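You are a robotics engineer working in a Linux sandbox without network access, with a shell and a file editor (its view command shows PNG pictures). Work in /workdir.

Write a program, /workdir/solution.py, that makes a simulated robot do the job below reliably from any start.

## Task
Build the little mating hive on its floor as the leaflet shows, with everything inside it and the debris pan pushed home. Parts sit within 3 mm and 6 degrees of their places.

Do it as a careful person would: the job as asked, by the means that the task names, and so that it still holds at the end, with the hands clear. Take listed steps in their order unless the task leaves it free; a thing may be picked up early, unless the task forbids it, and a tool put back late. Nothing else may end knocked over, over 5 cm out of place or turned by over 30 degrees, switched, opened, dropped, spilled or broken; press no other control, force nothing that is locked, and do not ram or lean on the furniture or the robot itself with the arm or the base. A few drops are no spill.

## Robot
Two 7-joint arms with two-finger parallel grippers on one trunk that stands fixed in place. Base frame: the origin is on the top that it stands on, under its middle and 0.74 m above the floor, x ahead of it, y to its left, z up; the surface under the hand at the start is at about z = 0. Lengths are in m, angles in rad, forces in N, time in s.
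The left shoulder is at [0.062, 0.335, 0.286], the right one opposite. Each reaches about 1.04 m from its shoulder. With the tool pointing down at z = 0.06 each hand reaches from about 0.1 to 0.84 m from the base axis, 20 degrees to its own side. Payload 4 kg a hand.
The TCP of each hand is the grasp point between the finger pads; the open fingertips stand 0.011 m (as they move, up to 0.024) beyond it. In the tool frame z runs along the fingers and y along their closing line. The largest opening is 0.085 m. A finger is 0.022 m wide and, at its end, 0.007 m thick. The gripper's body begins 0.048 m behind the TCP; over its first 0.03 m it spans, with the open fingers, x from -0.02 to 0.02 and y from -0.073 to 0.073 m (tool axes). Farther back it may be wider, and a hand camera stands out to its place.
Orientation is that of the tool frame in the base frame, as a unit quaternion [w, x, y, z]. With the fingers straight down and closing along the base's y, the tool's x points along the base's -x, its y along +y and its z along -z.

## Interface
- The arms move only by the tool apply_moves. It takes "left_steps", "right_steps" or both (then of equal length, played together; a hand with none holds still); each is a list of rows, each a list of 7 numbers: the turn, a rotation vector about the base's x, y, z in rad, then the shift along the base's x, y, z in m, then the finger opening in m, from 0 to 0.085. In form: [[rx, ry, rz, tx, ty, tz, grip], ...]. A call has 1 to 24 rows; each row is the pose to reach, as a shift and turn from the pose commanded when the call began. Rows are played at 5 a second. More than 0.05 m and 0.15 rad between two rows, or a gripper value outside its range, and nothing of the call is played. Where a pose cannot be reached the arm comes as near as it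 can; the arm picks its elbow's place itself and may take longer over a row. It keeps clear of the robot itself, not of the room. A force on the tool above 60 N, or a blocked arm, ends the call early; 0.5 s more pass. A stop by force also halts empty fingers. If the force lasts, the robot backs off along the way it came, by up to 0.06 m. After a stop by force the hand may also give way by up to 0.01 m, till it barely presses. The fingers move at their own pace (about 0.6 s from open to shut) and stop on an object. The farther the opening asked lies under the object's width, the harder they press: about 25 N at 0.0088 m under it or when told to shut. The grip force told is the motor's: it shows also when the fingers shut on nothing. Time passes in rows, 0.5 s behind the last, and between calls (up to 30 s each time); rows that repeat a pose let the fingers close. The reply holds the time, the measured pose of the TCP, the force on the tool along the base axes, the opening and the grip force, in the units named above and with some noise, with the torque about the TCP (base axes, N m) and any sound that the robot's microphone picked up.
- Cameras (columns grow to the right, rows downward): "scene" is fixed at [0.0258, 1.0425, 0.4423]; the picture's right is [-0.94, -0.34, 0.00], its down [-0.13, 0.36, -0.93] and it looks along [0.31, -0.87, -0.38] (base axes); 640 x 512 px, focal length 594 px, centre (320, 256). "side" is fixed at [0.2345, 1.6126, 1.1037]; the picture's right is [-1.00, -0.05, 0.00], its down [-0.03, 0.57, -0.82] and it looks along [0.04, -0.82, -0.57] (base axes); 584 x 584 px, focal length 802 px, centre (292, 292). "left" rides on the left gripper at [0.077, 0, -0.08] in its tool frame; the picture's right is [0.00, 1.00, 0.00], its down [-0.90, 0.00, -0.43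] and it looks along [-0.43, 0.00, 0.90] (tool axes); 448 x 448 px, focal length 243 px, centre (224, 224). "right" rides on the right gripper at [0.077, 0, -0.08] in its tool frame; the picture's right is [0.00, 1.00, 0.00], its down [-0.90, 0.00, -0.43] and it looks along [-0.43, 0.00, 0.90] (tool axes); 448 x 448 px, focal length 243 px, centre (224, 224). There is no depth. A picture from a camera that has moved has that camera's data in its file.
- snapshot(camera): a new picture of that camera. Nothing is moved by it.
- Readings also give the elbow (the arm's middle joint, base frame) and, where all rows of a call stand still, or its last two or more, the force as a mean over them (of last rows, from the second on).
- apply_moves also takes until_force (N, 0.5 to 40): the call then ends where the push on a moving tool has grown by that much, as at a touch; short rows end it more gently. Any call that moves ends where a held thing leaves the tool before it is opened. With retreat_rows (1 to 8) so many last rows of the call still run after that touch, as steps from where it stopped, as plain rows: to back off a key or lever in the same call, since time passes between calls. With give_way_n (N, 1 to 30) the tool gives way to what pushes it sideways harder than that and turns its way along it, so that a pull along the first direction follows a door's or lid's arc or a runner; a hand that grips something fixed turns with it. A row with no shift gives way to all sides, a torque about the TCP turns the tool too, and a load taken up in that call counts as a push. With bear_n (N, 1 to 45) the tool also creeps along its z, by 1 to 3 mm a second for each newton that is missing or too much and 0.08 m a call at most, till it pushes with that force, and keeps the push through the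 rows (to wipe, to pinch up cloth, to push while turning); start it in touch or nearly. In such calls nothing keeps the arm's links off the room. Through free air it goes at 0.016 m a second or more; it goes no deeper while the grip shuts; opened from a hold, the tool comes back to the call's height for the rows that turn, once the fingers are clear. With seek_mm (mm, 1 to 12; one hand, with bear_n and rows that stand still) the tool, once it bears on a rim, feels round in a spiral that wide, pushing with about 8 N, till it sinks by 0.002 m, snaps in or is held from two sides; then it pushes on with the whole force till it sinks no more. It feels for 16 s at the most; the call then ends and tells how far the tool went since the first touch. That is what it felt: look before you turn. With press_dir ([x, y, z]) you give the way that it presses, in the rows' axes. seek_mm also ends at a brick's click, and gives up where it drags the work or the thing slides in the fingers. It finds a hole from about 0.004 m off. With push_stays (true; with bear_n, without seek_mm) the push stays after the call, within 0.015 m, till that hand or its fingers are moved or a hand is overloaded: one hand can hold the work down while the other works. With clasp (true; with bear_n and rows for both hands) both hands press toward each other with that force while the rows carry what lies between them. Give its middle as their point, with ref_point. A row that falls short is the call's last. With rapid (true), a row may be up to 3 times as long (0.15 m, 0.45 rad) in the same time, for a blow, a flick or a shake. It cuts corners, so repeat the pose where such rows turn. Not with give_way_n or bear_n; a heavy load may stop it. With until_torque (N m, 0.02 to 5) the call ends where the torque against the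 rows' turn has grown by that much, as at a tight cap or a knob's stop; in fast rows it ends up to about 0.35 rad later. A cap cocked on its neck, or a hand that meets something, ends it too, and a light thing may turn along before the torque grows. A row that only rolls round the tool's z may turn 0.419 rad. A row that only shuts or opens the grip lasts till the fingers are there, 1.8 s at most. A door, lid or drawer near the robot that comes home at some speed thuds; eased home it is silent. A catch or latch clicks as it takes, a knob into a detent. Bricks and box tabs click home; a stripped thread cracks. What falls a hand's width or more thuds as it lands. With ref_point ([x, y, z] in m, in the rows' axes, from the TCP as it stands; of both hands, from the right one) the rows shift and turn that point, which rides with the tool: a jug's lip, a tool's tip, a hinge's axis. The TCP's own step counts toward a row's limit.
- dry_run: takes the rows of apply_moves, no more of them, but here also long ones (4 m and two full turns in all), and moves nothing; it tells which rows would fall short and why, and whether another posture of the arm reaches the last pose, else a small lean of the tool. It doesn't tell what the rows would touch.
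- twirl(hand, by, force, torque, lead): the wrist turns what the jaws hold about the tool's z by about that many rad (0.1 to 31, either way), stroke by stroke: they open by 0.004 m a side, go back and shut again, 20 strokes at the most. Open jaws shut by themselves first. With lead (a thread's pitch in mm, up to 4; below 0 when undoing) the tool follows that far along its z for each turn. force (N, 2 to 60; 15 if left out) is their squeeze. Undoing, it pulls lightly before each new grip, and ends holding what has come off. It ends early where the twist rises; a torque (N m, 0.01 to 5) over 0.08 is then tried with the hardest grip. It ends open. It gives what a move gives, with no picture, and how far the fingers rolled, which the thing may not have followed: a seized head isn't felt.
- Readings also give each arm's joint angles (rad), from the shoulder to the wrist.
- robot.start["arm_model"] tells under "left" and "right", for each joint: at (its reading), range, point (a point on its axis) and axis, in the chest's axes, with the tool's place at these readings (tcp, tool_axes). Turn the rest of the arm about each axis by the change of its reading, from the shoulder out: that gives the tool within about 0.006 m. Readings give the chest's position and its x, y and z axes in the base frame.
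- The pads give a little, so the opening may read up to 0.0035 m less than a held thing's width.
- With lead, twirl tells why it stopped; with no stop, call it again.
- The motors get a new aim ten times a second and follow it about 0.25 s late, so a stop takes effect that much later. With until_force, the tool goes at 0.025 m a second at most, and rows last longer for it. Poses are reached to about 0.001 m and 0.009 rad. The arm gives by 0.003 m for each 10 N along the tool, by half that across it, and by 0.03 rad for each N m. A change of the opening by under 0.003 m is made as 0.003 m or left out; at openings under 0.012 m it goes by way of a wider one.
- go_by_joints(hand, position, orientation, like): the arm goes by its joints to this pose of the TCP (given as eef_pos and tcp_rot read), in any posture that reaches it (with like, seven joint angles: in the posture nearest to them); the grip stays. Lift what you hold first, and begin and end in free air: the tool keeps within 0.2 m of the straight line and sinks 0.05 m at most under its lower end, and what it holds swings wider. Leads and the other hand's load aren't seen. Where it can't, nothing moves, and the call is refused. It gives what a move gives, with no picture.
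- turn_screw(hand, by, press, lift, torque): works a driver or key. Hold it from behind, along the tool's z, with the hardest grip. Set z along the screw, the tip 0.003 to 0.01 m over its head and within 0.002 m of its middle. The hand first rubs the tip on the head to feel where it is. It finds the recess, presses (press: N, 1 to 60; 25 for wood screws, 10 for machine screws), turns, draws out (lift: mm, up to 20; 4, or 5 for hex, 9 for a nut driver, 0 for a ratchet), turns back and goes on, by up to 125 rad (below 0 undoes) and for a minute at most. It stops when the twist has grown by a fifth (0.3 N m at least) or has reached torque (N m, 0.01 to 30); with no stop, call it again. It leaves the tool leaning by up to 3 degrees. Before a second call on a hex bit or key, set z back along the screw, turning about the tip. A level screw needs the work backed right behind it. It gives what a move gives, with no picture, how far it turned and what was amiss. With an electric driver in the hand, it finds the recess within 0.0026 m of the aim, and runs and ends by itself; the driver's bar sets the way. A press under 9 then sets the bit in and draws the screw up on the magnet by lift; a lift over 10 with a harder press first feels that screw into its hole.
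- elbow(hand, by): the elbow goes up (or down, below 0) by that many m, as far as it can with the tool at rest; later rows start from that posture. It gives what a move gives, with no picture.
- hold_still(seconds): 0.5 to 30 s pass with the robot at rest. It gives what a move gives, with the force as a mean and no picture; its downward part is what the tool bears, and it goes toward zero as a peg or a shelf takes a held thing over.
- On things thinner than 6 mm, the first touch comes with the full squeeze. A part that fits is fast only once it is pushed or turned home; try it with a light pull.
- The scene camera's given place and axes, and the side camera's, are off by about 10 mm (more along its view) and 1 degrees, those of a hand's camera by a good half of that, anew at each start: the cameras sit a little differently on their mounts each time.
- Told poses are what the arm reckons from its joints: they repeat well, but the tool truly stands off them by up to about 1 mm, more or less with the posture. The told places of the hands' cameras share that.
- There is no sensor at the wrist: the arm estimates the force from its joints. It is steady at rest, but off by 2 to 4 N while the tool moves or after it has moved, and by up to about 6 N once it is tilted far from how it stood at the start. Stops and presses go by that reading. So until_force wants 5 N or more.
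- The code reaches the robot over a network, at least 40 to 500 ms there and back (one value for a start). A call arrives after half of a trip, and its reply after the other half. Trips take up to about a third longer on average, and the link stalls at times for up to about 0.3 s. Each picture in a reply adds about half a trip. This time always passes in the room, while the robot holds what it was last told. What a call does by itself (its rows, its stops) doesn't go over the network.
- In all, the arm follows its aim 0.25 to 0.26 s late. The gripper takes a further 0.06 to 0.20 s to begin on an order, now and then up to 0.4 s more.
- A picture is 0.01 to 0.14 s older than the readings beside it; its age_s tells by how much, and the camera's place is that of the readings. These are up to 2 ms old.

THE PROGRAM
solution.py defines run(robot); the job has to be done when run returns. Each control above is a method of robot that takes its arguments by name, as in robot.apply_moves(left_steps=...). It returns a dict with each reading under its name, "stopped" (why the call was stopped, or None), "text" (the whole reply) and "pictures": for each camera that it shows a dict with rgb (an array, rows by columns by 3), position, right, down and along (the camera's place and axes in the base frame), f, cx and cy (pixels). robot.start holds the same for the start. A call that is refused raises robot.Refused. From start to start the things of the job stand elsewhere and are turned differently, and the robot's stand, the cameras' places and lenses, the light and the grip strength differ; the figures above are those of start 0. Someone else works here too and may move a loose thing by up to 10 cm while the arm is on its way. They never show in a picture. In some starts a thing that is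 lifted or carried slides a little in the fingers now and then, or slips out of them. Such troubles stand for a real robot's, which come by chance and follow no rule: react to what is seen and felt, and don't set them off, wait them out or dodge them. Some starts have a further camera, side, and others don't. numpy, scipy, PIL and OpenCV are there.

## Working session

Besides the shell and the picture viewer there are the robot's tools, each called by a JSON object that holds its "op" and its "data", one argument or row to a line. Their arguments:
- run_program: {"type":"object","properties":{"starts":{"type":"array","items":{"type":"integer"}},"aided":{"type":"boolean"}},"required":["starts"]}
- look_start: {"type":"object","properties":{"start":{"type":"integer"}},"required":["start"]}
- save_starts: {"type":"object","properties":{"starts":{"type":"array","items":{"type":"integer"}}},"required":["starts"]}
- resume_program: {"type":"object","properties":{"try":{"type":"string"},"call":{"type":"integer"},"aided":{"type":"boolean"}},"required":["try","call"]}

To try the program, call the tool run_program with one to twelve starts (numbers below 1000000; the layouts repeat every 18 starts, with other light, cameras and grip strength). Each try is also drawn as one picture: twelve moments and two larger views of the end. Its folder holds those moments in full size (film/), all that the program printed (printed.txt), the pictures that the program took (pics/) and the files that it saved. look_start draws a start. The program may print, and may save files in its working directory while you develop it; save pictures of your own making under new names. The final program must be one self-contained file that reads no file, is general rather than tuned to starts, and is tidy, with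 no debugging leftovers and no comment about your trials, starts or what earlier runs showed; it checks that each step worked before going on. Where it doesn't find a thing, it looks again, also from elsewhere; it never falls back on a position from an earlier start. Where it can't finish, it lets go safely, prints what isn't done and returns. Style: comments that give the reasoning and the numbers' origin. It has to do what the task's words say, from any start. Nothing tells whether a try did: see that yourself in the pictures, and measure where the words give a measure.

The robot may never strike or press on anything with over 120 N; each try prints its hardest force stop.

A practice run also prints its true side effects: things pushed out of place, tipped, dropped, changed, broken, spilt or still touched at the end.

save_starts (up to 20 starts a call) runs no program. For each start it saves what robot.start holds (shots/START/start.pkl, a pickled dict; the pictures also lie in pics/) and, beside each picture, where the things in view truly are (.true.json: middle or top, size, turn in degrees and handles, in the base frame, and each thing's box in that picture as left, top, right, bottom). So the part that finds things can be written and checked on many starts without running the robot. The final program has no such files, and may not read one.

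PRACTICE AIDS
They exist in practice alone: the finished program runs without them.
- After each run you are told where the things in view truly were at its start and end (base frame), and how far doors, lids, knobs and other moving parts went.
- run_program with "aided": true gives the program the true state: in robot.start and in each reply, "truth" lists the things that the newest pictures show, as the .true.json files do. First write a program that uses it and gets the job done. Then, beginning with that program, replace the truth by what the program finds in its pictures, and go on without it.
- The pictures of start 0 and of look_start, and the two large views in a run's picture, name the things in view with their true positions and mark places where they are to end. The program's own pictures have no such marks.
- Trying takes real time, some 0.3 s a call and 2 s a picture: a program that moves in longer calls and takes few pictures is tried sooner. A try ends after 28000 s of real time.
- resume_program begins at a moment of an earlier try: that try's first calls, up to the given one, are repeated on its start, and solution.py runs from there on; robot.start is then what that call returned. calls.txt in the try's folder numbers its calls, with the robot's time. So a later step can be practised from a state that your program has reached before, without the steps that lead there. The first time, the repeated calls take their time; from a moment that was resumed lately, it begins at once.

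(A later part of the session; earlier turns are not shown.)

```bash
cd /workdir && cat src/c_shapes.py
```

```text
# ----------------------------------------------------------------------------
# Shapes.  Every thing is a few coloured boxes and upright rods, written down
# in millimetres as measured in close pictures; the origin is under its middle.
# ----------------------------------------------------------------------------
WOOD, GREEN, BLUE, YELLOW, RED, ORANGE, CREAM, GREY, BROWN, PAPER, VENEER, PLAIN = range(12)


def box(x, y, z, colour):
    """A box.  A single number for x or y means from minus to plus that much."""
    spans = [(-s, s) if np.isscalar(s) else sorted(s) for s in (x, y, z)]
    return [[*np.transpose(spans).ravel(), colour, 0]]


def rod(x, y, radius, z, colour, corner=False):
    """An upright rod; of one that rounds off a corner only the outer quarter shows."""
    return [[x - radius, y - radius, z[0], x + radius, y + radius, z[1], colour, 1 + corner]]


def mirrored(solids, *axes):
    """The solids with their mirror images along each of the axes."""
    for axis in axes:
        images = np.array(solids, float)
        images[:, [axis, axis + 3]] = -images[:, [axis + 3, axis]]
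        solids = solids + images.tolist()
    return solids


def ring(x, y, radius, z):
    """The outline of a hole."""
    return [(x + radius * math.cos(a), y + radius * math.sin(a), z) for a in np.linspace(0, 2 * np.pi, 17)]


def steps(length, spacing):
    """Evenly spread shares of a length, at most this far apart."""
    count = max(1, math.ceil(length / spacing))
    return (np.arange(count) + 0.5) / count


class Shape:
    """Solids, with points on their edges (to fit) and on their skin (to recognise).

    An edge's row has the point, the direction, the way in to where the bevelled edge shows,
    and the edge's number.  turns tells in how many ways round the shape looks the same.
    """

    def __init__(self, solids, marks=(), spacing=2.5 * MM, bevel=0.0, turns=1):
        solids, self.bevel, self.turns = np.array(solids, float), bevel * MM, turns
        self.low, self.high = solids[:, :3] * MM, solids[:, 3:6] * MM
        self.colours, self.round, self.corner = solids[:, 6].astype(int), solids[:, 7] > 0, solids[:, 7] > 1
        self.middles, self.halves = (self.low + self.high) / 2, (self.high - self.low) / 2
        self.least, self.most = self.low.min(0), self.high.max(0)
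        self.middle, self.half = (self.least + self.most) / 2, (self.most - self.least) / 2
        self.radius, self.spacing = np.linalg.norm(self.half), spacing
        edges = [edge for i in range(len(solids)) for edge in (self.rims if self.round[i] else self.ridges)(i)]
        edges += [[[*(a + b) / 2, *unit(b - a), 0, 0, 0] for a, b in itertools.pairwise(np.array(line) * MM)] for line in marks]
        self.edges = np.array([[*row, number] for number, edge in enumerate(edges) for row in edge])
        skin = np.vstack([self.faces(i, self.radius / 16) for i in range(len(solids))])
        self.skin = skin[self.distance(skin[:, :3] + 0.1 * MM * skin[:, 3:6]) > 0]

    def balls(self):
        """Eighty small balls spread over the shape, corners first, to stand for it when it is carried."""
        points = np.vstack([self.edges[:, :3], self.skin[:, :3]])
        away, chosen = np.linalg.norm(points - self.middle, axis=1), []
        for _ in range(80):
            chosen.append(points[away.argmax()])
            to_newest = np.linalg.norm(points - chosen[-1], axis=1)
            away = np.minimum(away, to_newest) if chosen[1:] else to_newest
        return np.c_[chosen, np.full(80, away.max() / 4)]

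    def ridges(self, i):
        """A box's edges, but not where they lie flush with a neighbour."""
        for axis in np.flatnonzero(self.halves[i] > 1.6 * MM):
            along, across, upward = np.roll(np.eye(3), -axis, 0)
            sides = [a * across + b * upward for a, b in itertools.product((-1, 1), repeat=2)]
            shares = 2 * steps(2 * self.halves[i, axis], self.spacing)[:, None] - 1
            for side in sides:
                points = self.middles[i] + self.halves[i] * (side + shares * along)
                filled = sum(self.distance(points + 0.1 * MM * probe) == 0 for probe in sides)
                yield np.c_[points, np.tile(along, (len(points), 1)), np.outer(filled == 1, -side / 2)][filled % 2 == 1]

    def radials(self, i, angles):
        """The directions from a rod's axis at these angles, as far as it shows there."""
        radials = np.c_[np.cos(angles), np.sin(angles)]
        return radials[(radials * self.middles[i, :2] * self.corner[i] >= 0).all(1)]

    def rims(self, i):
        radius = self.halves[i, 0]
        for z, inward in (self.low[i, 2], 0.5), (self.high[i, 2], -0.5):
            yield [[*(self.middles[i, :2] + radius * out), z, -out[1], out[0], 0, *-out / 2, inward]
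                   for out in self.radials(i, 2 * np.pi * steps(2 * np.pi * radius, self.spacing / 2))]

    def faces(self, i, spacing):
        """Point, normal and colour on the faces of a solid."""
        found = []
        for axis, sign in itertools.product(range(3), (-1, 1)):
            shares = [[sign] if k == axis else 2 * steps(2 * self.halves[i, k], spacing) - 1 for k in range(3)]
            points = np.array(list(itertools.product(*shares)))
            normals = np.tile(sign * np.eye(3)[axis], (len(points), 1))
            if self.round[i]:
                # Squeeze the square onto the circle.
                points[:, :2] *= np.sqrt(1 - points[:, 1::-1] ** 2 / 2)
                normals = normals if axis == 2 else points * [1, 1, 0]
            if np.prod(np.delete(self.halves[i], axis)) > spacing ** 2 / 8:
                found.append(np.c_[self.middles[i] + self.halves[i] * points, normals, np.full(len(points), self.colours[i])])
        return np.vstack(found + [np.zeros((0, 7))])

    def outlines(self, eye):
        """The edges, with the lines where the rods turn away from this eye."""
        found = [self.edges]
        for i in np.flatnonzero(self.round):
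            middle, half = self.middles[i], self.halves[i]
            away = np.linalg.norm((eye - middle)[:2])
            if away > 1.5 * half[0]:
                angles = math.atan2(*(eye - middle)[1::-1]) + np.array([-1, 1]) * math.acos(half[0] / away)
                for out in self.radials(i, angles):
                    found.append([[*(middle + half * [*out, 2 * s - 1]), *EZ, 0, 0, 0, -len(found)] for s in steps(2 * half[2], 1.5 * MM)])
        return np.vstack(found)

    def distance(self, points):
        """How far the points lie outside; zero within."""
        corner = self.halves[:, 0] * self.round
        x, y, z = (np.maximum(abs(points[:, k, None] - self.middles[:, k]) - self.halves[:, k] + (k < 2) * corner, 0)
                   for k in range(3))
        return np.sqrt((np.maximum(np.sqrt(x * x + y * y) - corner, 0) ** 2 + z * z).min(1))

    def hits(self, eye, rays):
        """At what multiple of each ray from the eye the shape begins (inf for a miss)."""
        out = np.full(len(rays), np.inf)
        pace = 1 / np.where(abs(rays) < 1e-9, 1e-9, rays)
        ends = (self.least - eye) * pace, (self.most - eye) * pace
        near = np.flatnonzero(np.minimum(*ends).max(1).clip(0) < np.maximum(*ends).min(1))
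        # The solids are taken a hair smaller, so that none hides its own edges.
        ends = [[(limit[:, k] - eye[k]) * pace[near, k, None] for limit in (self.low + 1e-4, self.high - 1e-4)] for k in range(3)]
        enter = np.maximum.reduce([np.minimum(*pair) for pair in ends])
        leave = np.minimum.reduce([np.maximum(*pair) for pair in ends])
        for i in np.flatnonzero(self.round):
            offset, level = (eye - self.middles[i])[:2], rays[near, :2]
            a, b = (level ** 2).sum(1) + 1e-12, level @ offset
            root = np.sqrt(np.maximum(b * b - a * (offset @ offset - (self.halves[i, 0] - 2e-4) ** 2), 0))
            enter[:, i], leave[:, i] = np.maximum(enter[:, i], (-b - root) / a), np.minimum(leave[:, i], (root - b) / a)
        out[near] = np.where((enter < leave) & (leave > 0), enter, np.inf).min(1)
        return out


def tray(x, y, height, wall, radius, colour):
    """An open box with rounded corners."""
    return (box(x - wall, y - wall, (0, wall), colour) + mirrored(box((x - wall, x), y - radius, (0, height), colour), 0)
            + mirrored(box(x - radius, (y - wall, y), (0, height), colour), 1)
            + mirrored(rod(x - radius, y - radius, radius, (0, height), colour, True), 0, 1))


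# The floor: x runs from the entrance to the feeder end, the pan's slot opens toward -y.
DECK, EAVES = 26, 126
POST = (box((89, 107), (49, 67), (DECK, EAVES), WOOD)
        + box((82, 89), (49, 53.4), (DECK, EAVES), WOOD) + box((82, 89), (62.6, 67), (DECK, EAVES), WOOD)
        + box((89, 93.4), (42, 49), (DECK, EAVES), WOOD) + box((102.6, 107), (42, 49), (DECK, EAVES), WOOD))
FLOOR = Shape(
    box(107, 67, (0, 4), BROWN) + mirrored(box((71, 107), 67, (4, 18), WOOD), 0) + box(71, (46, 67), (4, 18), WOOD)
    + box(107, 67, (18, DECK), WOOD) + mirrored(POST, 0, 1)
    + rod(98, 58, 3, (EAVES, 134), PLAIN) + rod(-98, -58, 3, (EAVES, 134), PLAIN)
    + box((-140, -107), 41.5, (18, DECK), WOOD) + box((-78, 22), 40, (DECK, DECK + 0.3), GREY)
    + box((31, 35), 40, (DECK, 30), WOOD) + box((82, 86), 35, (DECK, 30), WOOD)
    + mirrored(box((40, 76), (46, 50), (DECK, 30), WOOD), 1)
    + box((-122, -118), 32, (DECK, 30), WOOD) + mirrored(box((-118, -104), (27.5, 32), (DECK, 30), WOOD), 1))
PAN = Shape(tray(69.5, 54.7, 12, 1, 3, GREY) + box(12, (-82, -54.7), (0, 3), GREY) + rod(0, -73, 8, (3, 28), RED))
FEEDER = Shape(tray(22.5, 45, 80, 2, 3.5, ORANGE), bevel=0.3, turns=2)
CANDY = Shape(box(16, 36, (0, 34), CREAM), bevel=0.8, turns=2)
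END_WALL = Shape(box(48.5, 4, (0, 100), BLUE), bevel=0.45, turns=2)
ENTRANCE_WALL = Shape(box(48.5, 4, (12, 100), YELLOW) + mirrored(box((18, 48.5), 4, (0, 12), YELLOW), 0), bevel=0.45, turns=2)
TEETH = (-88.5, -76.2), (-56, -43.3), (-23, -10.2), (10, 19.7), (28.1, 88.5)
SIDE_WALL = Shape(sum((box(tooth, 4, (90, 100), GREEN) for tooth in TEETH), box(88.5, 4, (0, 90), GREEN)), bevel=0.25)
EXCLUDER = Shape(box(3, 62, (90, 98), GREY) + box(2, 47, (0, 90), PLAIN), turns=2)
BLOCK = Shape(box(6, 25, (0, 24), RED), bevel=0.9, turns=2)
FRAME = Shape(box(9, 62, (77, 85), WOOD) + mirrored(box(6, (40, 46), (0, 77), WOOD), 1)
              + box(6, 40, (0, 5.5), WOOD) + box(1, 40, (5.5, 77), PLAIN), bevel=0.15, turns=2)
CROWN = Shape(box(107, 67, (0, 6), WOOD) + box(7, 50, (6, 22), WOOD) + mirrored(box((75, 89), 50, (6, 22), WOOD), 0),
              [ring(-49.6, 0, 7, 6), ring(98, 58, 4, 6), ring(-98, -58, 4, 6)])
CELL = Shape(rod(0, 0, 10.8, (31, 43), RED) + rod(0, 0, 6, (21, 31), RED) + rod(0, 0, 4.5, (5, 21), PLAIN) + rod(0, 0, 2, (0, 5), PLAIN), turns=24)
ROOF = Shape(box(114.5, 74.5, (0, 35), GREEN) + box(114.5, 74.5, (35, 37), GREY) + box(30, 7, (37, 57), BROWN), turns=2)

# What is on the table besides the parts: two racks with pegs, and a stand for the cell.
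WALL_RACK = Shape(sum((mirrored(box((22, 38), (y + 5.3, y + 11), (8, 30), BROWN), 0, 1) for y in (-66, -22, 22, 66)),
                      box(94, 85, (0, 8), BROWN)))
FRAME_RACK = Shape(sum((mirrored(box((x + 7, x + 13), (22, 38), (8, 30), BROWN), 0, 1) for x in (-69, -23, 23, 69)),
                       box(88, 60, (0, 8), BROWN)))
CELL_STAND = Shape(rod(0, 0, 19.5, (0, 4), BROWN) + rod(0, 0, 13.3, (4, 35), BROWN), [ring(0, 0, 6, 35)])
# The leaflet is a sheet that leans back by 30 degrees from its lower edge.
LEAFLET = Shape(box((0, 298), 207.5, (-1, 0), PAPER), spacing=8 * MM)
# From its lower edge: the table top, and the leaflet's stand and the two walls behind it.
TABLE = Shape(box((-686, 214), (-700, 680), (-1, 0), VENEER), spacing=8 * MM)
ROOM = Shape(box((80, 190), 130, (0, 120), PLAIN) + box((214, 400), 900, (0, 1500), PLAIN)
             + box((-900, 400), (-900, -700), (0, 1500), PLAIN), spacing=1.0)
LEAN = pose((0, 0, 8 * MM), turn(-EY * math.radians(59.7)))


class Thing:
    """A shape at a pose, on the table or carried along by another thing or a hand."""

    def __init__(self, name, shape, at, on=None):
        self.name, self.shape, self.at, self.on = name, shape, at, on

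    @property
    def T(self):
        return self.at if self.on is None else self.on.T @ self.at

    @T.setter
    def T(self, value):
        self.at = value if self.on is None else inverse(self.on.T) @ value

    def fix_to(self, carrier):
        """From now on the thing goes with the carrier (None: stays where it is)."""
        here, self.on = self.T, carrier
        self.T = here

    def middle(self):
        return carry(self.T, self.shape.middle)

    def pivot(self):
        """The frame in which its small motions are reckoned: in a hand between the pads, else at its middle."""
        if self.on is None:
            return pose(self.middle())
        return pose(self.middle(), self.on.T[:3, :3]) if isinstance(self.on, Thing) else self.on.pads()

    def turn_toward(self, T):
        """Of the ways round that look the same, take the one nearest to this pose."""
        ways = [self.T @ flat(0, 0, 2 * np.pi * i / self.shape.turns) for i in range(self.shape.turns)]
        self.T = min(ways, key=lambda way: apart(way, T)[1])


# ----------------------------------------------------------------------------
# The robot's body as balls (x, y, z, radius), measured in pictures of it.
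# ----------------------------------------------------------------------------
def chain(start, end, radius):
    """Balls along a line, close enough to make a smooth rod."""
    count = math.ceil(math.dist(start, end) / (0.8 * radius)) + 1
    return np.c_[np.linspace(start, end, count), np.full(count, radius)]


def fingertip(gap):
    """How far the tips stand beyond the TCP: the fingers swing on links of 57 mm."""
    return math.sqrt((57 * MM) ** 2 - (gap / 2 - 5 * MM) ** 2) - 32 * MM


def finger_balls(gap):
    """Both fingers, in the tool frame: tip, pad, knuckle and the links behind."""
    y, z = gap / 2 / MM, fingertip(gap) / MM
    finger = [(x, y + 3.5, z - 3.5, 3.5) for x in (-8, -2.7, 2.7, 8)]
    finger += [(x, y + 6.3, z - back, 6.3) for x in (-5.5, 5.5) for back in (12, 21, 30)]
    finger += [(x, y + 7, z - 53, 7) for x in (-13, 13)]
    finger += [(0, y + 15, z - 44, 14), (0, y / 2 + 36, z / 2 - 58, 15), (0, 47 + y / 8, -62 - 0.66 * y, 16)]
    return np.vstack([finger, np.array(finger) * [1, -1, 1, 1]]) * MM


# The palm and the gripper's body, the camera on its bracket, and the box opposite.
HAND_BALLS = MM * np.vstack([
    chain((0, -22, -70), (0, 22, -70), 21), [(0, 0, -108, 41), (0, 0, -135, 41), (-44, 0, -95, 20), (-44, 0, -112, 20)],
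    [(81, 0, -100, 22), (55, 0, -115, 18)], chain((52, -30, -157), (52, 30, -157), 22)])
# The camera pole stands between the arms and leans back.
POLE_BALLS = MM * np.vstack([chain((0, 0, 10), (0, 0, 55), 52), chain((-30, 0, 75), (-110, 0, 75), 38),
                             chain((-80, 0, 90), (-380, 0, 900), 28)])
```

```bash
cd /workdir && cat src/d_vision.py
```

```text
# ----------------------------------------------------------------------------
# Pictures.  Only the hands' cameras are used: they come close, and their
# poses are known from the joints.
# ----------------------------------------------------------------------------
# The camera in the tool frame, as the robot's description gives it.
MOUNT = pose((0.0767, 0, -0.0803), turn(EY * -0.4445) @ turn(EZ * np.pi / 2))
# Within one picture the told camera pose is good to about 2 mrad and 0.8 mm; the
# mount as a whole may be off by 10 mrad and 6 mm.
VIEW_SCATTER = np.repeat([0.002, 0.8 * MM], 3)
MOUNT_SCATTER = np.repeat([0.010, 6 * MM], 3)


# A shade is (log red/green, log blue/green, log green) less the table's, which takes
# out each camera's cast and exposure.  A colour runs from its lit to its shaded look.
SHADES = {WOOD: [(-0.05, -0.14, 0.65), (0.17, -0.52, -0.9)], GREEN: [(-0.42, 0.06, 0.5), (-0.42, -0.22, -1.0)],
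          BLUE: [(-0.47, 0.52, 0.45), (-0.48, 0.42, -1.3)], YELLOW: [(-0.07, -0.38, 0.75), (0.10, -0.85, -0.9)],
          RED: [(0.38, 0.21, 0.1), (1.20, 0.05, -1.4)], ORANGE: [(0.28, -0.25, 0.3), (0.75, -1.10, -1.4)],
          CREAM: [(-0.18, 0.09, 0.9), (-0.09, 0.0, -0.2)], GREY: [(-0.21, 0.23, 0.9), (-0.18, 0.18, -1.1)],
          BROWN: [(0.04, -0.09, 0.3), (0.16, -0.34, -1.2)], PAPER: [(-0.20, 0.14, 0.9), (-0.19, 0.12, 0.3)],
          VENEER: [(-0.02, 0.02, 0.2), (0.03, -0.04, -0.9)]}
SHADE_SPREAD = np.array([0.07, 0.09, 0.5])


class Camera:
    """What is learnt about one camera: the error of its mount, and the table's tint in it."""

    def __init__(self):
        self.error = np.zeros(6)
        self.doubt = 8 * MM
        self.table = np.array([0.25, -0.30, 4.5])

    def learn_table(self, views):
        """Take the table's shade as the median of what lies at its height ahead of the robot."""
        ground = np.mgrid[0.1:0.55:0.01, -0.35:0.35:0.01, 0:1].reshape(3, -1).T
        shades = []
        for view in views:
            points = carry(inverse(view.T), ground)
            shades.append(look_up(view.shades, view.pixels(points[view.open_to(points)])))
        self.table = np.median(np.vstack(shades), 0)


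def look_up(image, pixels, smooth=False):
    """The image's values at an array of pixel places; zero outside."""
    pixels = np.asarray(pixels, np.float32)
    if pixels.size == 0:
        return np.zeros(pixels.shape[:-1] + image.shape[2:], image.dtype)
    how = cv2.INTER_CUBIC if smooth else cv2.INTER_LINEAR
    rows = pixels.reshape(-1, pixels.shape[-2], 2)
    # OpenCV takes maps of less than 32768 rows.
    values = [cv2.remap(image, rows[i:i + 30000], None, how) for i in range(0, len(rows), 30000)]
    return np.concatenate(values).reshape(pixels.shape[:-1] + image.shape[2:])


def distinct(across, along, faint):
    """How distinct an edge is (0 to 4), from the picture's slopes across and along it."""
    return ((across - 1.5 * along) / faint).clip(0, 4)


class View:
    """One picture with its camera's pose, and how far away the robot's own body is in each pixel."""

    def __init__(self, picture, camera, balls):
        self.camera, self.slip = camera, np.zeros(6)
        axes = np.array([picture["right"], picture["down"], picture["along"]]).T
        self.told = pose(picture["position"], Rotation.from_matrix(axes).as_matrix())
        # The told centre counts from the corner of the first pixel, not from its middle.
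        self.f, self.centre = picture["f"], np.array([picture["cx"], picture["cy"]]) - 0.5
        self.rgb = picture["rgb"]
        soft = cv2.GaussianBlur(self.rgb.astype(np.float32), (0, 0), 0.6)
        self.slopes = cv2.Scharr(soft, -1, 1, 0) / 32, cv2.Scharr(soft, -1, 0, 1) / 32
        # A step counts as an edge from 3 % of the brightness, over the grain of 1.5 levels.
        self.faint = 0.03 * cv2.GaussianBlur(soft.mean(2), (0, 0), 1.5) + 1.5
        logs = np.log(soft + 3)
        self.shades = np.dstack([logs[..., 0] - logs[..., 1], logs[..., 2] - logs[..., 1], logs[..., 1]])
        self.balls, self.maps = balls, {}
        self.mask_robot()

    @property
    def T(self):
        return self.told @ nudge(self.camera.error + self.slip)

    def mask_robot(self):
        self.robot = np.full(self.faint.shape, 9, np.float32)
        centres = carry(inverse(self.T), self.balls[:, :3])
        around = np.linspace(0, 2 * np.pi, 16, endpoint=False)[:, None]
        for i in np.argsort(-centres[:, 2]):
            centre, radius = centres[i], self.balls[i, 3] + self.camera.doubt
            if centre[2] > 0.5 * radius and centre @ centre > (1.3 * radius) ** 2:
                right = unit(np.cross(EY, centre))
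                rim = centre + 1.05 * radius * (np.cos(around) * right + np.sin(around) * np.cross(unit(centre), right))
                outline = self.pixels(rim).clip(-5000, 5000).round().astype(np.int32)
                cv2.fillConvexPoly(self.robot, outline, centre[2] - self.balls[i, 3] / 2)

    def pixels(self, points):
        """Where points given in the camera's own axes lie in the picture."""
        return points[..., :2] / np.maximum(points[..., 2:], 1e-3) * self.f + self.centre

    def open_to(self, points):
        """Which points (camera axes) are in the picture and not behind the robot."""
        pixels = self.pixels(points)
        inside = (abs(pixels - self.centre) < self.centre - 4).all(-1) & (points[..., 2] > 0.03)
        column, row = np.moveaxis(np.where(inside[..., None], pixels + 0.5, 0).astype(int), -1, 0)
        return inside & (self.robot[row, column] > points[..., 2])

    def visible(self, points, scene):
        """Which points (camera axes) nothing hides."""
        clear = self.open_to(points)
        for thing in scene:
            if clear.any():
                local = inverse(thing.T) @ self.T
                clear[clear] = thing.shape.hits(local[:3, 3], points[clear] @ local[:3, :3].T) > 0.9995
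        return clear

    def worth(self, things):
        """How much of the things is in the picture, and how large."""
        points = carry(inverse(self.T), np.vstack([carry(t.T, t.shape.skin[::40, :3]) for t in things]))
        return (self.open_to(points) / np.linalg.norm(points, axis=1)).mean()

    def likeness(self, colour):
        """How like the colour each pixel is, from 0 to 1."""
        if colour not in self.maps:
            lit, shaded = np.array(SHADES[colour]) / SHADE_SPREAD
            offset, line = ((self.shades - self.camera.table) / SHADE_SPREAD - lit).astype(np.float32), np.float32(shaded - lit)
            share = (offset @ line / (line @ line)).clip(0, 1.3)
            # Colours scatter more in the shade, and the more the darker their weakest channel is.
            slack = 1 + 0.7 * share + {RED: 1, ORANGE: 1, YELLOW: 0.5, BLUE: 0.5}.get(colour, 0) * (1 + 1.5 * share)
            self.maps[colour] = 1 / (1 + (((offset - share[..., None] * line) ** 2).sum(2) / (3 * slack ** 2)) ** 3)
        return self.maps[colour]

    def depths(self, scene):
        """How far off the robot or a known thing is in each pixel."""
        height, width = self.robot.shape
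        grid = (np.mgrid[1.5:width:4, 1.5:height:4].T - self.centre) / self.f
        rays = np.c_[grid.reshape(-1, 2), np.ones(grid.size // 2)]
        nearest = np.full(len(rays), 9.0)
        for thing in scene:
            local = inverse(thing.T) @ self.T
            nearest = np.minimum(nearest, thing.shape.hits(local[:3, 3], rays @ local[:3, :3].T))
        nearest = cv2.erode(nearest.reshape(grid.shape[:2]).astype(np.float32), np.ones((3, 3)))
        return np.minimum(self.robot, cv2.resize(nearest, (width, height), interpolation=cv2.INTER_NEAREST))

    def edges_of(self, thing, scene):
        """Point, direction and number of the thing's edges as far as they show, in its own frame."""
        to_camera = inverse(self.T) @ thing.T
        edges = thing.shape.outlines(inverse(to_camera)[:3, 3])
        # Points closer together than two pixels tell nothing new.
        pixel = np.linalg.norm(carry(to_camera, thing.shape.middle)) / self.f
        edges = edges[::max(1, int(2 * pixel / thing.shape.spacing))]
        edges = edges[self.visible(carry(to_camera, edges[:, :3]), scene)]
        return np.c_[edges[:, :3] + thing.shape.bevel * edges[:, 6:9], edges[:, 3:6], edges[:, 9]]

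    def pictured(self, thing, edges):
        """The edge points in the camera's axes, the way across each in the picture, and whether it has a length there."""
        to_camera = inverse(self.T) @ thing.T
        points, directions = carry(to_camera, edges[:, :3]), edges[:, 3:6] @ to_camera[:3, :3].T
        along = directions[:, :2] - points[:, :2] * directions[:, 2:] / np.maximum(points[:, 2:], 1e-3)
        length = np.linalg.norm(along, axis=1) + 1e-9
        return points, along[:, ::-1] * [-1, 1] / length[:, None], length > 0.25

    def edge_maps(self):
        """How distinct an edge each pixel has, for each of eight ways that it may run."""
        x, y = self.slopes
        xx, yy, xy = (np.einsum("ijk,ijk->ij", a, b) / 3 for a, b in ((x, x), (y, y), (x, y)))
        maps = []
        for angle in np.arange(8) * np.pi / 8:
            along = (xx + yy) / 2 + (xx - yy) / 2 * math.cos(2 * angle) + xy * math.sin(2 * angle)
            maps.append(np.sqrt(distinct(np.sqrt(abs(xx + yy - along)), np.sqrt(abs(along)), self.faint)))
        return np.array(maps, np.float16)

    def agreement(self, things, scene, motions):
        """For each motion of the things: how distinct the picture's edges are under theirs, as a sum and a count."""
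        edges = [(thing.T, self.edges_of(thing, scene)) for thing in things]
        ends = np.vstack([carry(T, np.stack([rows[:, :3], rows[:, :3] + MM * rows[:, 3:6]], 1)) for T, rows in edges])
        ends = np.float32(ends[np.random.default_rng(0).permutation(len(ends))[:300]])
        to_camera = np.float32(inverse(self.T) @ motions)
        first, second = (ends[:, k] @ to_camera[:, :3, :3].swapaxes(1, 2) + to_camera[:, None, :3, 3] for k in (0, 1))
        pixels, shown = self.pixels(first), self.open_to(first)
        run = self.pixels(second) - pixels
        way = (np.arctan2(run[..., 1], run[..., 0]) * 8 / np.pi).round().astype(int) % 8
        column, row = np.moveaxis(np.where(shown[..., None], pixels + 0.5, 0).astype(int), -1, 0)
        return np.array([(self.edge_maps[way, row, column] * shown).sum(1, float), shown.sum(1)])

    def nearest_edges(self, pixels, normals, reach):
        """How far along each normal the picture has an edge, and how distinct it is (0 to 1)."""
        offsets = np.arange(-reach - 0.5, reach + 0.6, 0.5)
        places = pixels[:, None] + normals[:, None] * offsets[:, None]
        x, y = (look_up(slope, places, True) for slope in self.slopes)
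        a, b = normals[:, None, :1], normals[:, None, 1:]
        across, along = np.sqrt(((x * a + y * b) ** 2).mean(2)), np.sqrt(((y * a - x * b) ** 2).mean(2))
        strength = distinct(across, along, look_up(self.faint, places).clip(1.5))[:, 1:-1]
        peaks = (across[:, 1:-1] >= across[:, :-2]) & (across[:, 1:-1] > across[:, 2:]) & (strength > 0.7)
        rows = np.arange(len(pixels))
        best = (peaks * np.sqrt(strength) * np.exp(-1.4 * (offsets[1:-1] / reach) ** 2)).argmax(1)
        before, at, after = (across[rows, best + k] for k in range(3))
        exact = offsets[best + 1] + 0.25 * (before - after) / np.minimum(before - 2 * at + after, -1e-6)
        found = peaks[rows, best]
        return exact * found, strength[rows, best] / 4 * found


# ----------------------------------------------------------------------------
# Fitting poses to the edges in pictures.
# ----------------------------------------------------------------------------
def standing(shift, angle):
    """How far a thing that rests on something level may be off: about and along the base's axes."""
    return np.array([0.002, 0.002, angle, shift, shift, 0.3 * MM])


def level(T, rest=np.eye(4)):
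    """The pose with the height and tilt of a resting pose; by default, upright on the table."""
    return flat(*T[:2, 3], yaw_of(T @ inverse(rest)), rest[2, 3]) @ pose(rotation=rest[:3, :3])


def fit(views, scene, free, using, reaches=(4, 3, 2, 1.5, 1.5), mounts=False, scatter=VIEW_SCATTER, locks=None):
    """Move things till the edges of those in `using` lie on edges in the views (Gauss-Newton, robustly weighted).

    free maps each thing to how far it may be off, as turns and shifts at its pivot; what
    rides on a free thing goes with it.  Each view's pose may give by the scatter, and with
    mounts each camera's too.  Edges are sought within each of the reaches (pixels) in turn.
    With locks, a view's pose for each (view, thing), they are first sought as seen from there.
    """
    cameras = list(dict.fromkeys(view.camera for view in views)) if mounts else []
    place = {unknown: 6 * i + np.arange(6) for i, unknown in enumerate([*free, *views, *cameras])}
    prior = np.concatenate([*free.values(), *[scatter] * len(views), *[MOUNT_SCATTER] * len(cameras)]) ** -2.0
    state = np.concatenate([np.zeros(6 * len(free)), *[v.slip for v in views], *[c.error for c in cameras]])
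    for step, reach in enumerate(reaches):
        if step % 3 == 0:
            showing = {(view, thing): view.edges_of(thing, scene) for view in views for thing in using}
        pivots = {mover: mover.pivot() for mover in free}
        H, g = np.diag(prior), -prior * state
        for (view, thing), edges in showing.items():
            locked = bool(locks) and step == 0
            if len(edges) < 4 or locked and (view, thing) not in locks:
                continue
            points, normals, usable = view.pictured(thing, edges)
            pixels = view.pixels(points)
            sought = view.pixels(carry(inverse(locks[view, thing]) @ thing.T, edges[:, :3])) if locked else pixels
            offsets, weights = view.nearest_edges(sought, normals, reach)
            # Neighbouring points err alike, so each counts as if it were good to a pixel only.
            weights = weights * usable / (1 + (offsets / (0.3 * reach)) ** 2)
            offsets += ((sought - pixels) * normals).sum(1)
            pull = np.c_[normals, -(normals * points[:, :2]).sum(1) / points[:, 2]] * view.f / points[:, 2:]
            blocks = {eye: -np.c_[np.cross(points, pull), pull] for eye in (view, view.camera) if eye in place}
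            for mover in {thing, thing.on}.intersection(free):
                pivot = inverse(view.T) @ pivots[mover]
                blocks[mover] = np.c_[np.cross(points - pivot[:3, 3], pull) @ pivot[:3, :3], pull @ pivot[:3, :3]]
            rows, index = np.column_stack([*blocks.values(), offsets]), np.concatenate([place[unknown] for unknown in blocks])
            # A whole edge may be off by 0.2 mm in the shape and 0.15 pixels in the picture,
            # which no number of points on it averages out.
            members = (np.unique(edges[:, 6])[:, None] == edges[:, 6]) * weights
            sums, variance = members @ rows, (0.2 * MM * view.f / points[:, 2].mean()) ** 2 + 0.15 ** 2
            products = (rows.T * weights) @ rows - (sums.T / (members.sum(1) + 1 / variance)) @ sums
            H[np.ix_(index, index)] += products[:-1, :-1]
            g[index] += products[:-1, -1]
        change = np.linalg.solve(H, g)
        state += change
        # What rides is moved first, while its carrier still stands where the pivots were taken.
        for mover in sorted(free, key=lambda m: m.on not in free):
            mover.T = pivots[mover] @ nudge(change[place[mover]]) @ inverse(pivots[mover]) @ mover.T
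        for view in views:
            view.slip = state[place[view]].copy()
        for camera in cameras:
            camera.error = state[place[camera]].copy()


def family(thing, scene):
    """The thing and what rides on it."""
    return [thing] + [other for other in scene if other.on is thing]


# How well pictures bear things out: the shares of their edges and of their colours that are
# there, a score made of both, and how many pixels of edge were in sight.  A true match has
# 0.6 to 0.85 of its edges there, one that is a few pixels off up to 0.55, a false one up to 0.4.
Support = collections.namedtuple("Support", "score edges colours length")
GOOD, FAIR = 0.68, 0.5


def support(views, scene, things):
    edge = colour = edge_count = colour_count = length = 0
    for view, thing in itertools.product(views, things):
        to_camera = inverse(view.T) @ thing.T
        # Near views show more, and count for more.
        weight = 1 / (carry(to_camera, thing.shape.middle) ** 2).sum()
        edges = view.edges_of(thing, scene)
        if len(edges):
            points, normals, usable = view.pictured(thing, edges)
            offsets, strength = view.nearest_edges(view.pixels(points), normals, 1.5)
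            edge += weight * (usable * (strength > 0) * np.exp(-offsets ** 2 / 2)).sum()
            edge_count, length = edge_count + weight * usable.sum(), length + 2 * usable.sum()
        skin = thing.shape.skin[thing.shape.skin[:, 6] != PLAIN][::3]
        points = carry(to_camera, skin[:, :3])
        facing = -(unit(points) * (skin[:, 3:6] @ to_camera[:3, :3].T)).sum(1)
        shown = facing > 0.2
        shown[shown] = view.visible(points[shown], scene)
        for kind in np.unique(skin[shown, 6]):
            these = shown & (skin[:, 6] == kind)
            colour += weight * look_up(view.likeness(int(kind)), view.pixels(points[these])) @ facing[these]
        colour_count += weight * facing[shown].sum()
    edges, colours = edge / max(edge_count, 1e-9), colour / max(colour_count, 1e-9)
    return Support(edges * min(1, 0.5 + colours), edges, colours, length)


@contextlib.contextmanager
def on_trial(views):
    """A fit that may be a wrong one mustn't leave its mark on the views."""
    slips = [view.slip for view in views]
    yield
    for view, view.slip in zip(views, slips):
        pass


def likely_motions(views, scene, things, pivot, *spans):
    """The three motions that put the things' edges best on the pictures', out of a grid of them.

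    The grid has turns about and shifts along the pivot's axes: a list of values for each.
    Round its ten highest peaks it is gone through again, three times as finely.
    """
    def scored(grid):
        rows = grid.reshape(-1, 6)
        motions = np.tile(np.eye(4), (len(rows), 1, 1))
        motions[:, :3, :3], motions[:, :3, 3] = Rotation.from_rotvec(rows[:, :3]).as_matrix(), rows[:, 3:]
        total, count = sum(view.agreement(things, scene, pivot @ motions @ inverse(pivot)) for view in views)
        # A few points may lie on edges by chance.
        return (total / (count + 30) * (count > 20)).reshape(grid.shape[:-1])

    grid = np.stack(np.meshgrid(*spans, indexing="ij"), -1)
    scores = scored(grid)
    peaks = (scores == ndimage.maximum_filter(scores, 3)) & (scores > 0)
    if not peaks.any():
        return []
    thirds = [np.arange(-2, 3) * (span[1] - span[0]) / 3 if np.ndim(span) else [0] for span in spans]
    grid = grid[peaks][np.argsort(-scores[peaks])[:10], None] + list(itertools.product(*thirds))
    scores = scored(grid)
    return [pivot @ nudge(grid[i, scores[i].argmax()]) @ inverse(pivot) for i in np.argsort(-scores.max(1))[:3]]


def lock_on(view, scene, things):
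    """The pose from which the view shows the things as they stand, or None.

    Edges lie only a few pixels apart, so a fit from one start may settle on the wrong ones.
    """
    best, best_pose, pixels = FAIR, None, np.arange(-12, 13, 1.5) / view.f
    for motion in likely_motions([view], scene, things, view.T, pixels, pixels, 0, 0, 0, 0):
        with on_trial([view]):
            view.slip = view.slip - np.r_[turn_of(inverse(view.T) @ motion @ view.T), 0, 0, 0]
            fit([view], scene, {}, things, (3, 2.5, 2, 2, 1.5, 1.5), scatter=MOUNT_SCATTER)
            found = support([view], scene, things)
            if found.score > best:
                best, best_pose = found.score, view.T
        if best > GOOD:
            break
    return best_pose


def careful_fit(views, scene, free, groups, mounts=False):
    """Fit things after locking each view on to each group of them; tells the views that locked on to the first."""
    poses = {(view, i): lock_on(view, scene, group) for view in views for i, group in enumerate(groups)}
    locks = {(view, thing): T for (view, i), T in poses.items() if T is not None for thing in groups[i]}
    fit(views, scene, free, sum(groups, []), (2, 2.5, 2, 1.5, 1.5, 1.5), mounts, locks=locks)
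    return [view for view in views if poses[view, 0] is not None]


# ----------------------------------------------------------------------------
# Searching.  The pictures are laid onto level planes at the heights of a thing's
# upper faces, and its pattern of colours and edges is slid and turned over them.
# ----------------------------------------------------------------------------
EDGE = -1


def pattern(things, cell):
    """Rows of x, y, height, colour (or EDGE), direction and weight, for the things seen from
    above.  Their faces and edges count for them, their colour just beyond counts against."""
    def uncovered(points, slack):
        eye = 50 * EZ
        return np.min([t.shape.hits(carry(inverse(t.T), eye), (points - eye) @ t.T[:3, :3]) for t in things], 0) > 1 + slack

    rows = []
    for thing in things:
        skin, edges = thing.shape.skin, thing.shape.edges
        skin = skin[(skin[:, 3:6] @ thing.T[2, :3] > 0.45) & (skin[:, 6] != PLAIN)]
        rows.append(np.c_[carry(thing.T, skin[:, :3]), skin[:, 6], np.zeros(len(skin))])
        along = edges[:, 3:6] @ thing.T[:3, :3].T
        level = abs(along[:, 2]) < 0.3
        # Edges on the ground are hidden from half of all sides.
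        edges = np.c_[carry(thing.T, edges[:, :3]), np.full(len(edges), EDGE), np.arctan2(along[:, 1], along[:, 0])][level]
        rows.append(edges[edges[:, 2] > thing.middle()[2] * (thing.shape.half[2] > 7 * MM and thing.shape is not FLOOR)- MM])
    rows = np.vstack(rows)
    rows = rows[uncovered(rows[:, :3], -1e-5)]
    # Heights within a cell of one another share a plane, and the six fullest planes are kept.
    heights, groups, dice = [], [], np.random.default_rng(0)
    while len(rows) and len(heights) < 6:
        counts = (abs(rows[::7, None, 2] - rows[:, 2]) < 0.6 * cell).sum(1)
        on_plane = abs(rows[:, 2] - rows[::7, 2][counts.argmax()]) < 0.6 * cell
        heights.append(np.median(rows[on_plane, 2]))
        rows[on_plane, 2] = heights[-1]
        groups += [rows[on_plane & (rows[:, 3] == kind)] for kind in np.unique(rows[on_plane, 3])]
        rows = rows[abs(rows[:, 2] - heights[-1]) > max(0.6 * cell, np.ptp(rows[:, 2]) * (cell > 10 * MM) / 8)]
    faces, lines, beyond = [], [], []
    for group in groups:
        count = 2 + int(2 * math.sqrt(len(group)))
        (lines if group[0, 3] == EDGE else faces).append(dice.permutation(group)[:count])
        if group[0, 3] != EDGE:
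            around = dice.uniform(0, 2 * np.pi, 600)
            outside = dice.choice(group, 600)
            outside[:, :2] += 3 * cell * np.c_[np.cos(around), np.sin(around)]
            clear = np.min([t.shape.distance(carry(inverse(t.T), outside[:, :3])) for t in things], 0) > 1.5 * cell
            beyond.append(outside[clear & uncovered(outside[:, :3], 1)][:count])
    return np.vstack([np.c_[rows, np.full(len(rows), weight / max(len(rows), 1))]
                      for rows, weight in zip(map(np.vstack, (faces, lines, beyond)), (0.5, 1.0, -0.3))])


def plane_evidence(views, scene, grid, wanted):
    """For each wanted (height, colour or EDGE): what the views show over the grid at that height.

    An edge is a complex number of twice its direction, so that edges which agree add up.
    """
    sums = {key: [0, 0.1] for key in wanted}
    for view in views:
        depths, from_base = view.depths(scene), inverse(view.T)
        level = (grid @ from_base[:3, :2].T + from_base[:3, 3]).astype(np.float32)
        for height in {key[0] for key in wanted}:
            points = level + np.float32(height * from_base[:3, 2])
            pixels = view.pixels(points).astype(np.float32)
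            shown = (points[..., 2] > 0.03) & (look_up(depths, pixels) > points[..., 2] + 0.003)
            weight = cv2.erode(np.float32(shown), None) / np.einsum("ijk,ijk->ij", points, points)
            for key in (key for key in wanted if key[0] == height and weight.any()):
                if key[1] == EDGE:
                    shades = look_up(view.shades, pixels)
                    x, y = cv2.Sobel(shades, -1, 0, 1), cv2.Sobel(shades, -1, 1, 0)
                    xx, yy, xy = (np.einsum("ijk,ijk->ij", a, b) for a, b in ((x, x), (y, y), (x, y)))
                    # A step of 12 % (four times that, after Sobel) counts half.
                    value = (yy - xx - 2j * xy) / (xx + yy + 0.5 ** 2)
                else:
                    value = look_up(view.likeness(int(key[1])), pixels)
                sums[key] = sums[key][0] + weight * value, sums[key][1] + weight
    means = {key: total / weight + np.zeros(grid.shape[:2]) for key, (total, weight) in sums.items()}
    return {key: [cv2.GaussianBlur(np.float32(part), (0, 0), 0.7) for part in (mean.real, mean.imag)] for key, mean in means.items()}


def likely_places(views, scene, things, within, count):
    """The planar motions that bring the things to where the views show them best.

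    within(points) tells which places on the table may be tried.
    """
    cell = np.clip(max(t.shape.radius for t in things) / 24, 2.5 * MM, 15 * MM)
    rows = pattern(things, cell)
    rim = int(np.linalg.norm(rows[:, :2], axis=1).max() / cell) + 2
    coarse = np.mgrid[-0.6:1.3:0.02, -1.2:1.2:0.02].reshape(2, -1).T
    coarse = coarse[within(coarse)]
    if len(coarse) == 0:
        return []
    low, high = coarse.min(0) - 0.02 - rim * cell, coarse.max(0) + 0.02 + rim * cell
    grid = np.mgrid[low[0]:high[0]:cell, low[1]:high[1]:cell].transpose(1, 2, 0)
    planes = plane_evidence(views, scene, grid, {tuple(key) for key in rows[:, 2:4]})
    inner = grid[rim:-rim, rim:-rim]
    best, best_yaw = np.zeros((2, *inner.shape[:2]), np.float32)
    for yaw in 2 * np.pi * steps(2 * np.pi * rim, 2):
        total = np.zeros_like(best)
        cells = (rows[:, :2] @ turn(EZ * yaw)[:2, :2].T / cell).round().astype(int) + rim
        for (i, j), (height, kind, direction, weight) in zip(cells.tolist(), rows[:, 2:].tolist()):
            shares = (math.cos(2 * (direction + yaw)), math.sin(2 * (direction + yaw))) if kind == EDGE else (1,)
            for plane, share in zip(planes[height, kind], shares):
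                cv2.scaleAdd(plane[i:i + len(best), j:j + best.shape[1]], weight * share, total, total)
        best_yaw[total > best] = yaw
        best = np.maximum(best, total)
    best *= within(inner.reshape(-1, 2)).reshape(best.shape)
    peaks = np.argwhere((best == ndimage.maximum_filter(best, 7)) & (best > 0.12))
    peaks = sorted(map(tuple, peaks), key=lambda p: -best[p])[:count]
    return [flat(*inner[p], float(best_yaw[p])) for p in peaks if best[p] > 0.7 * best[peaks[0]]]
```

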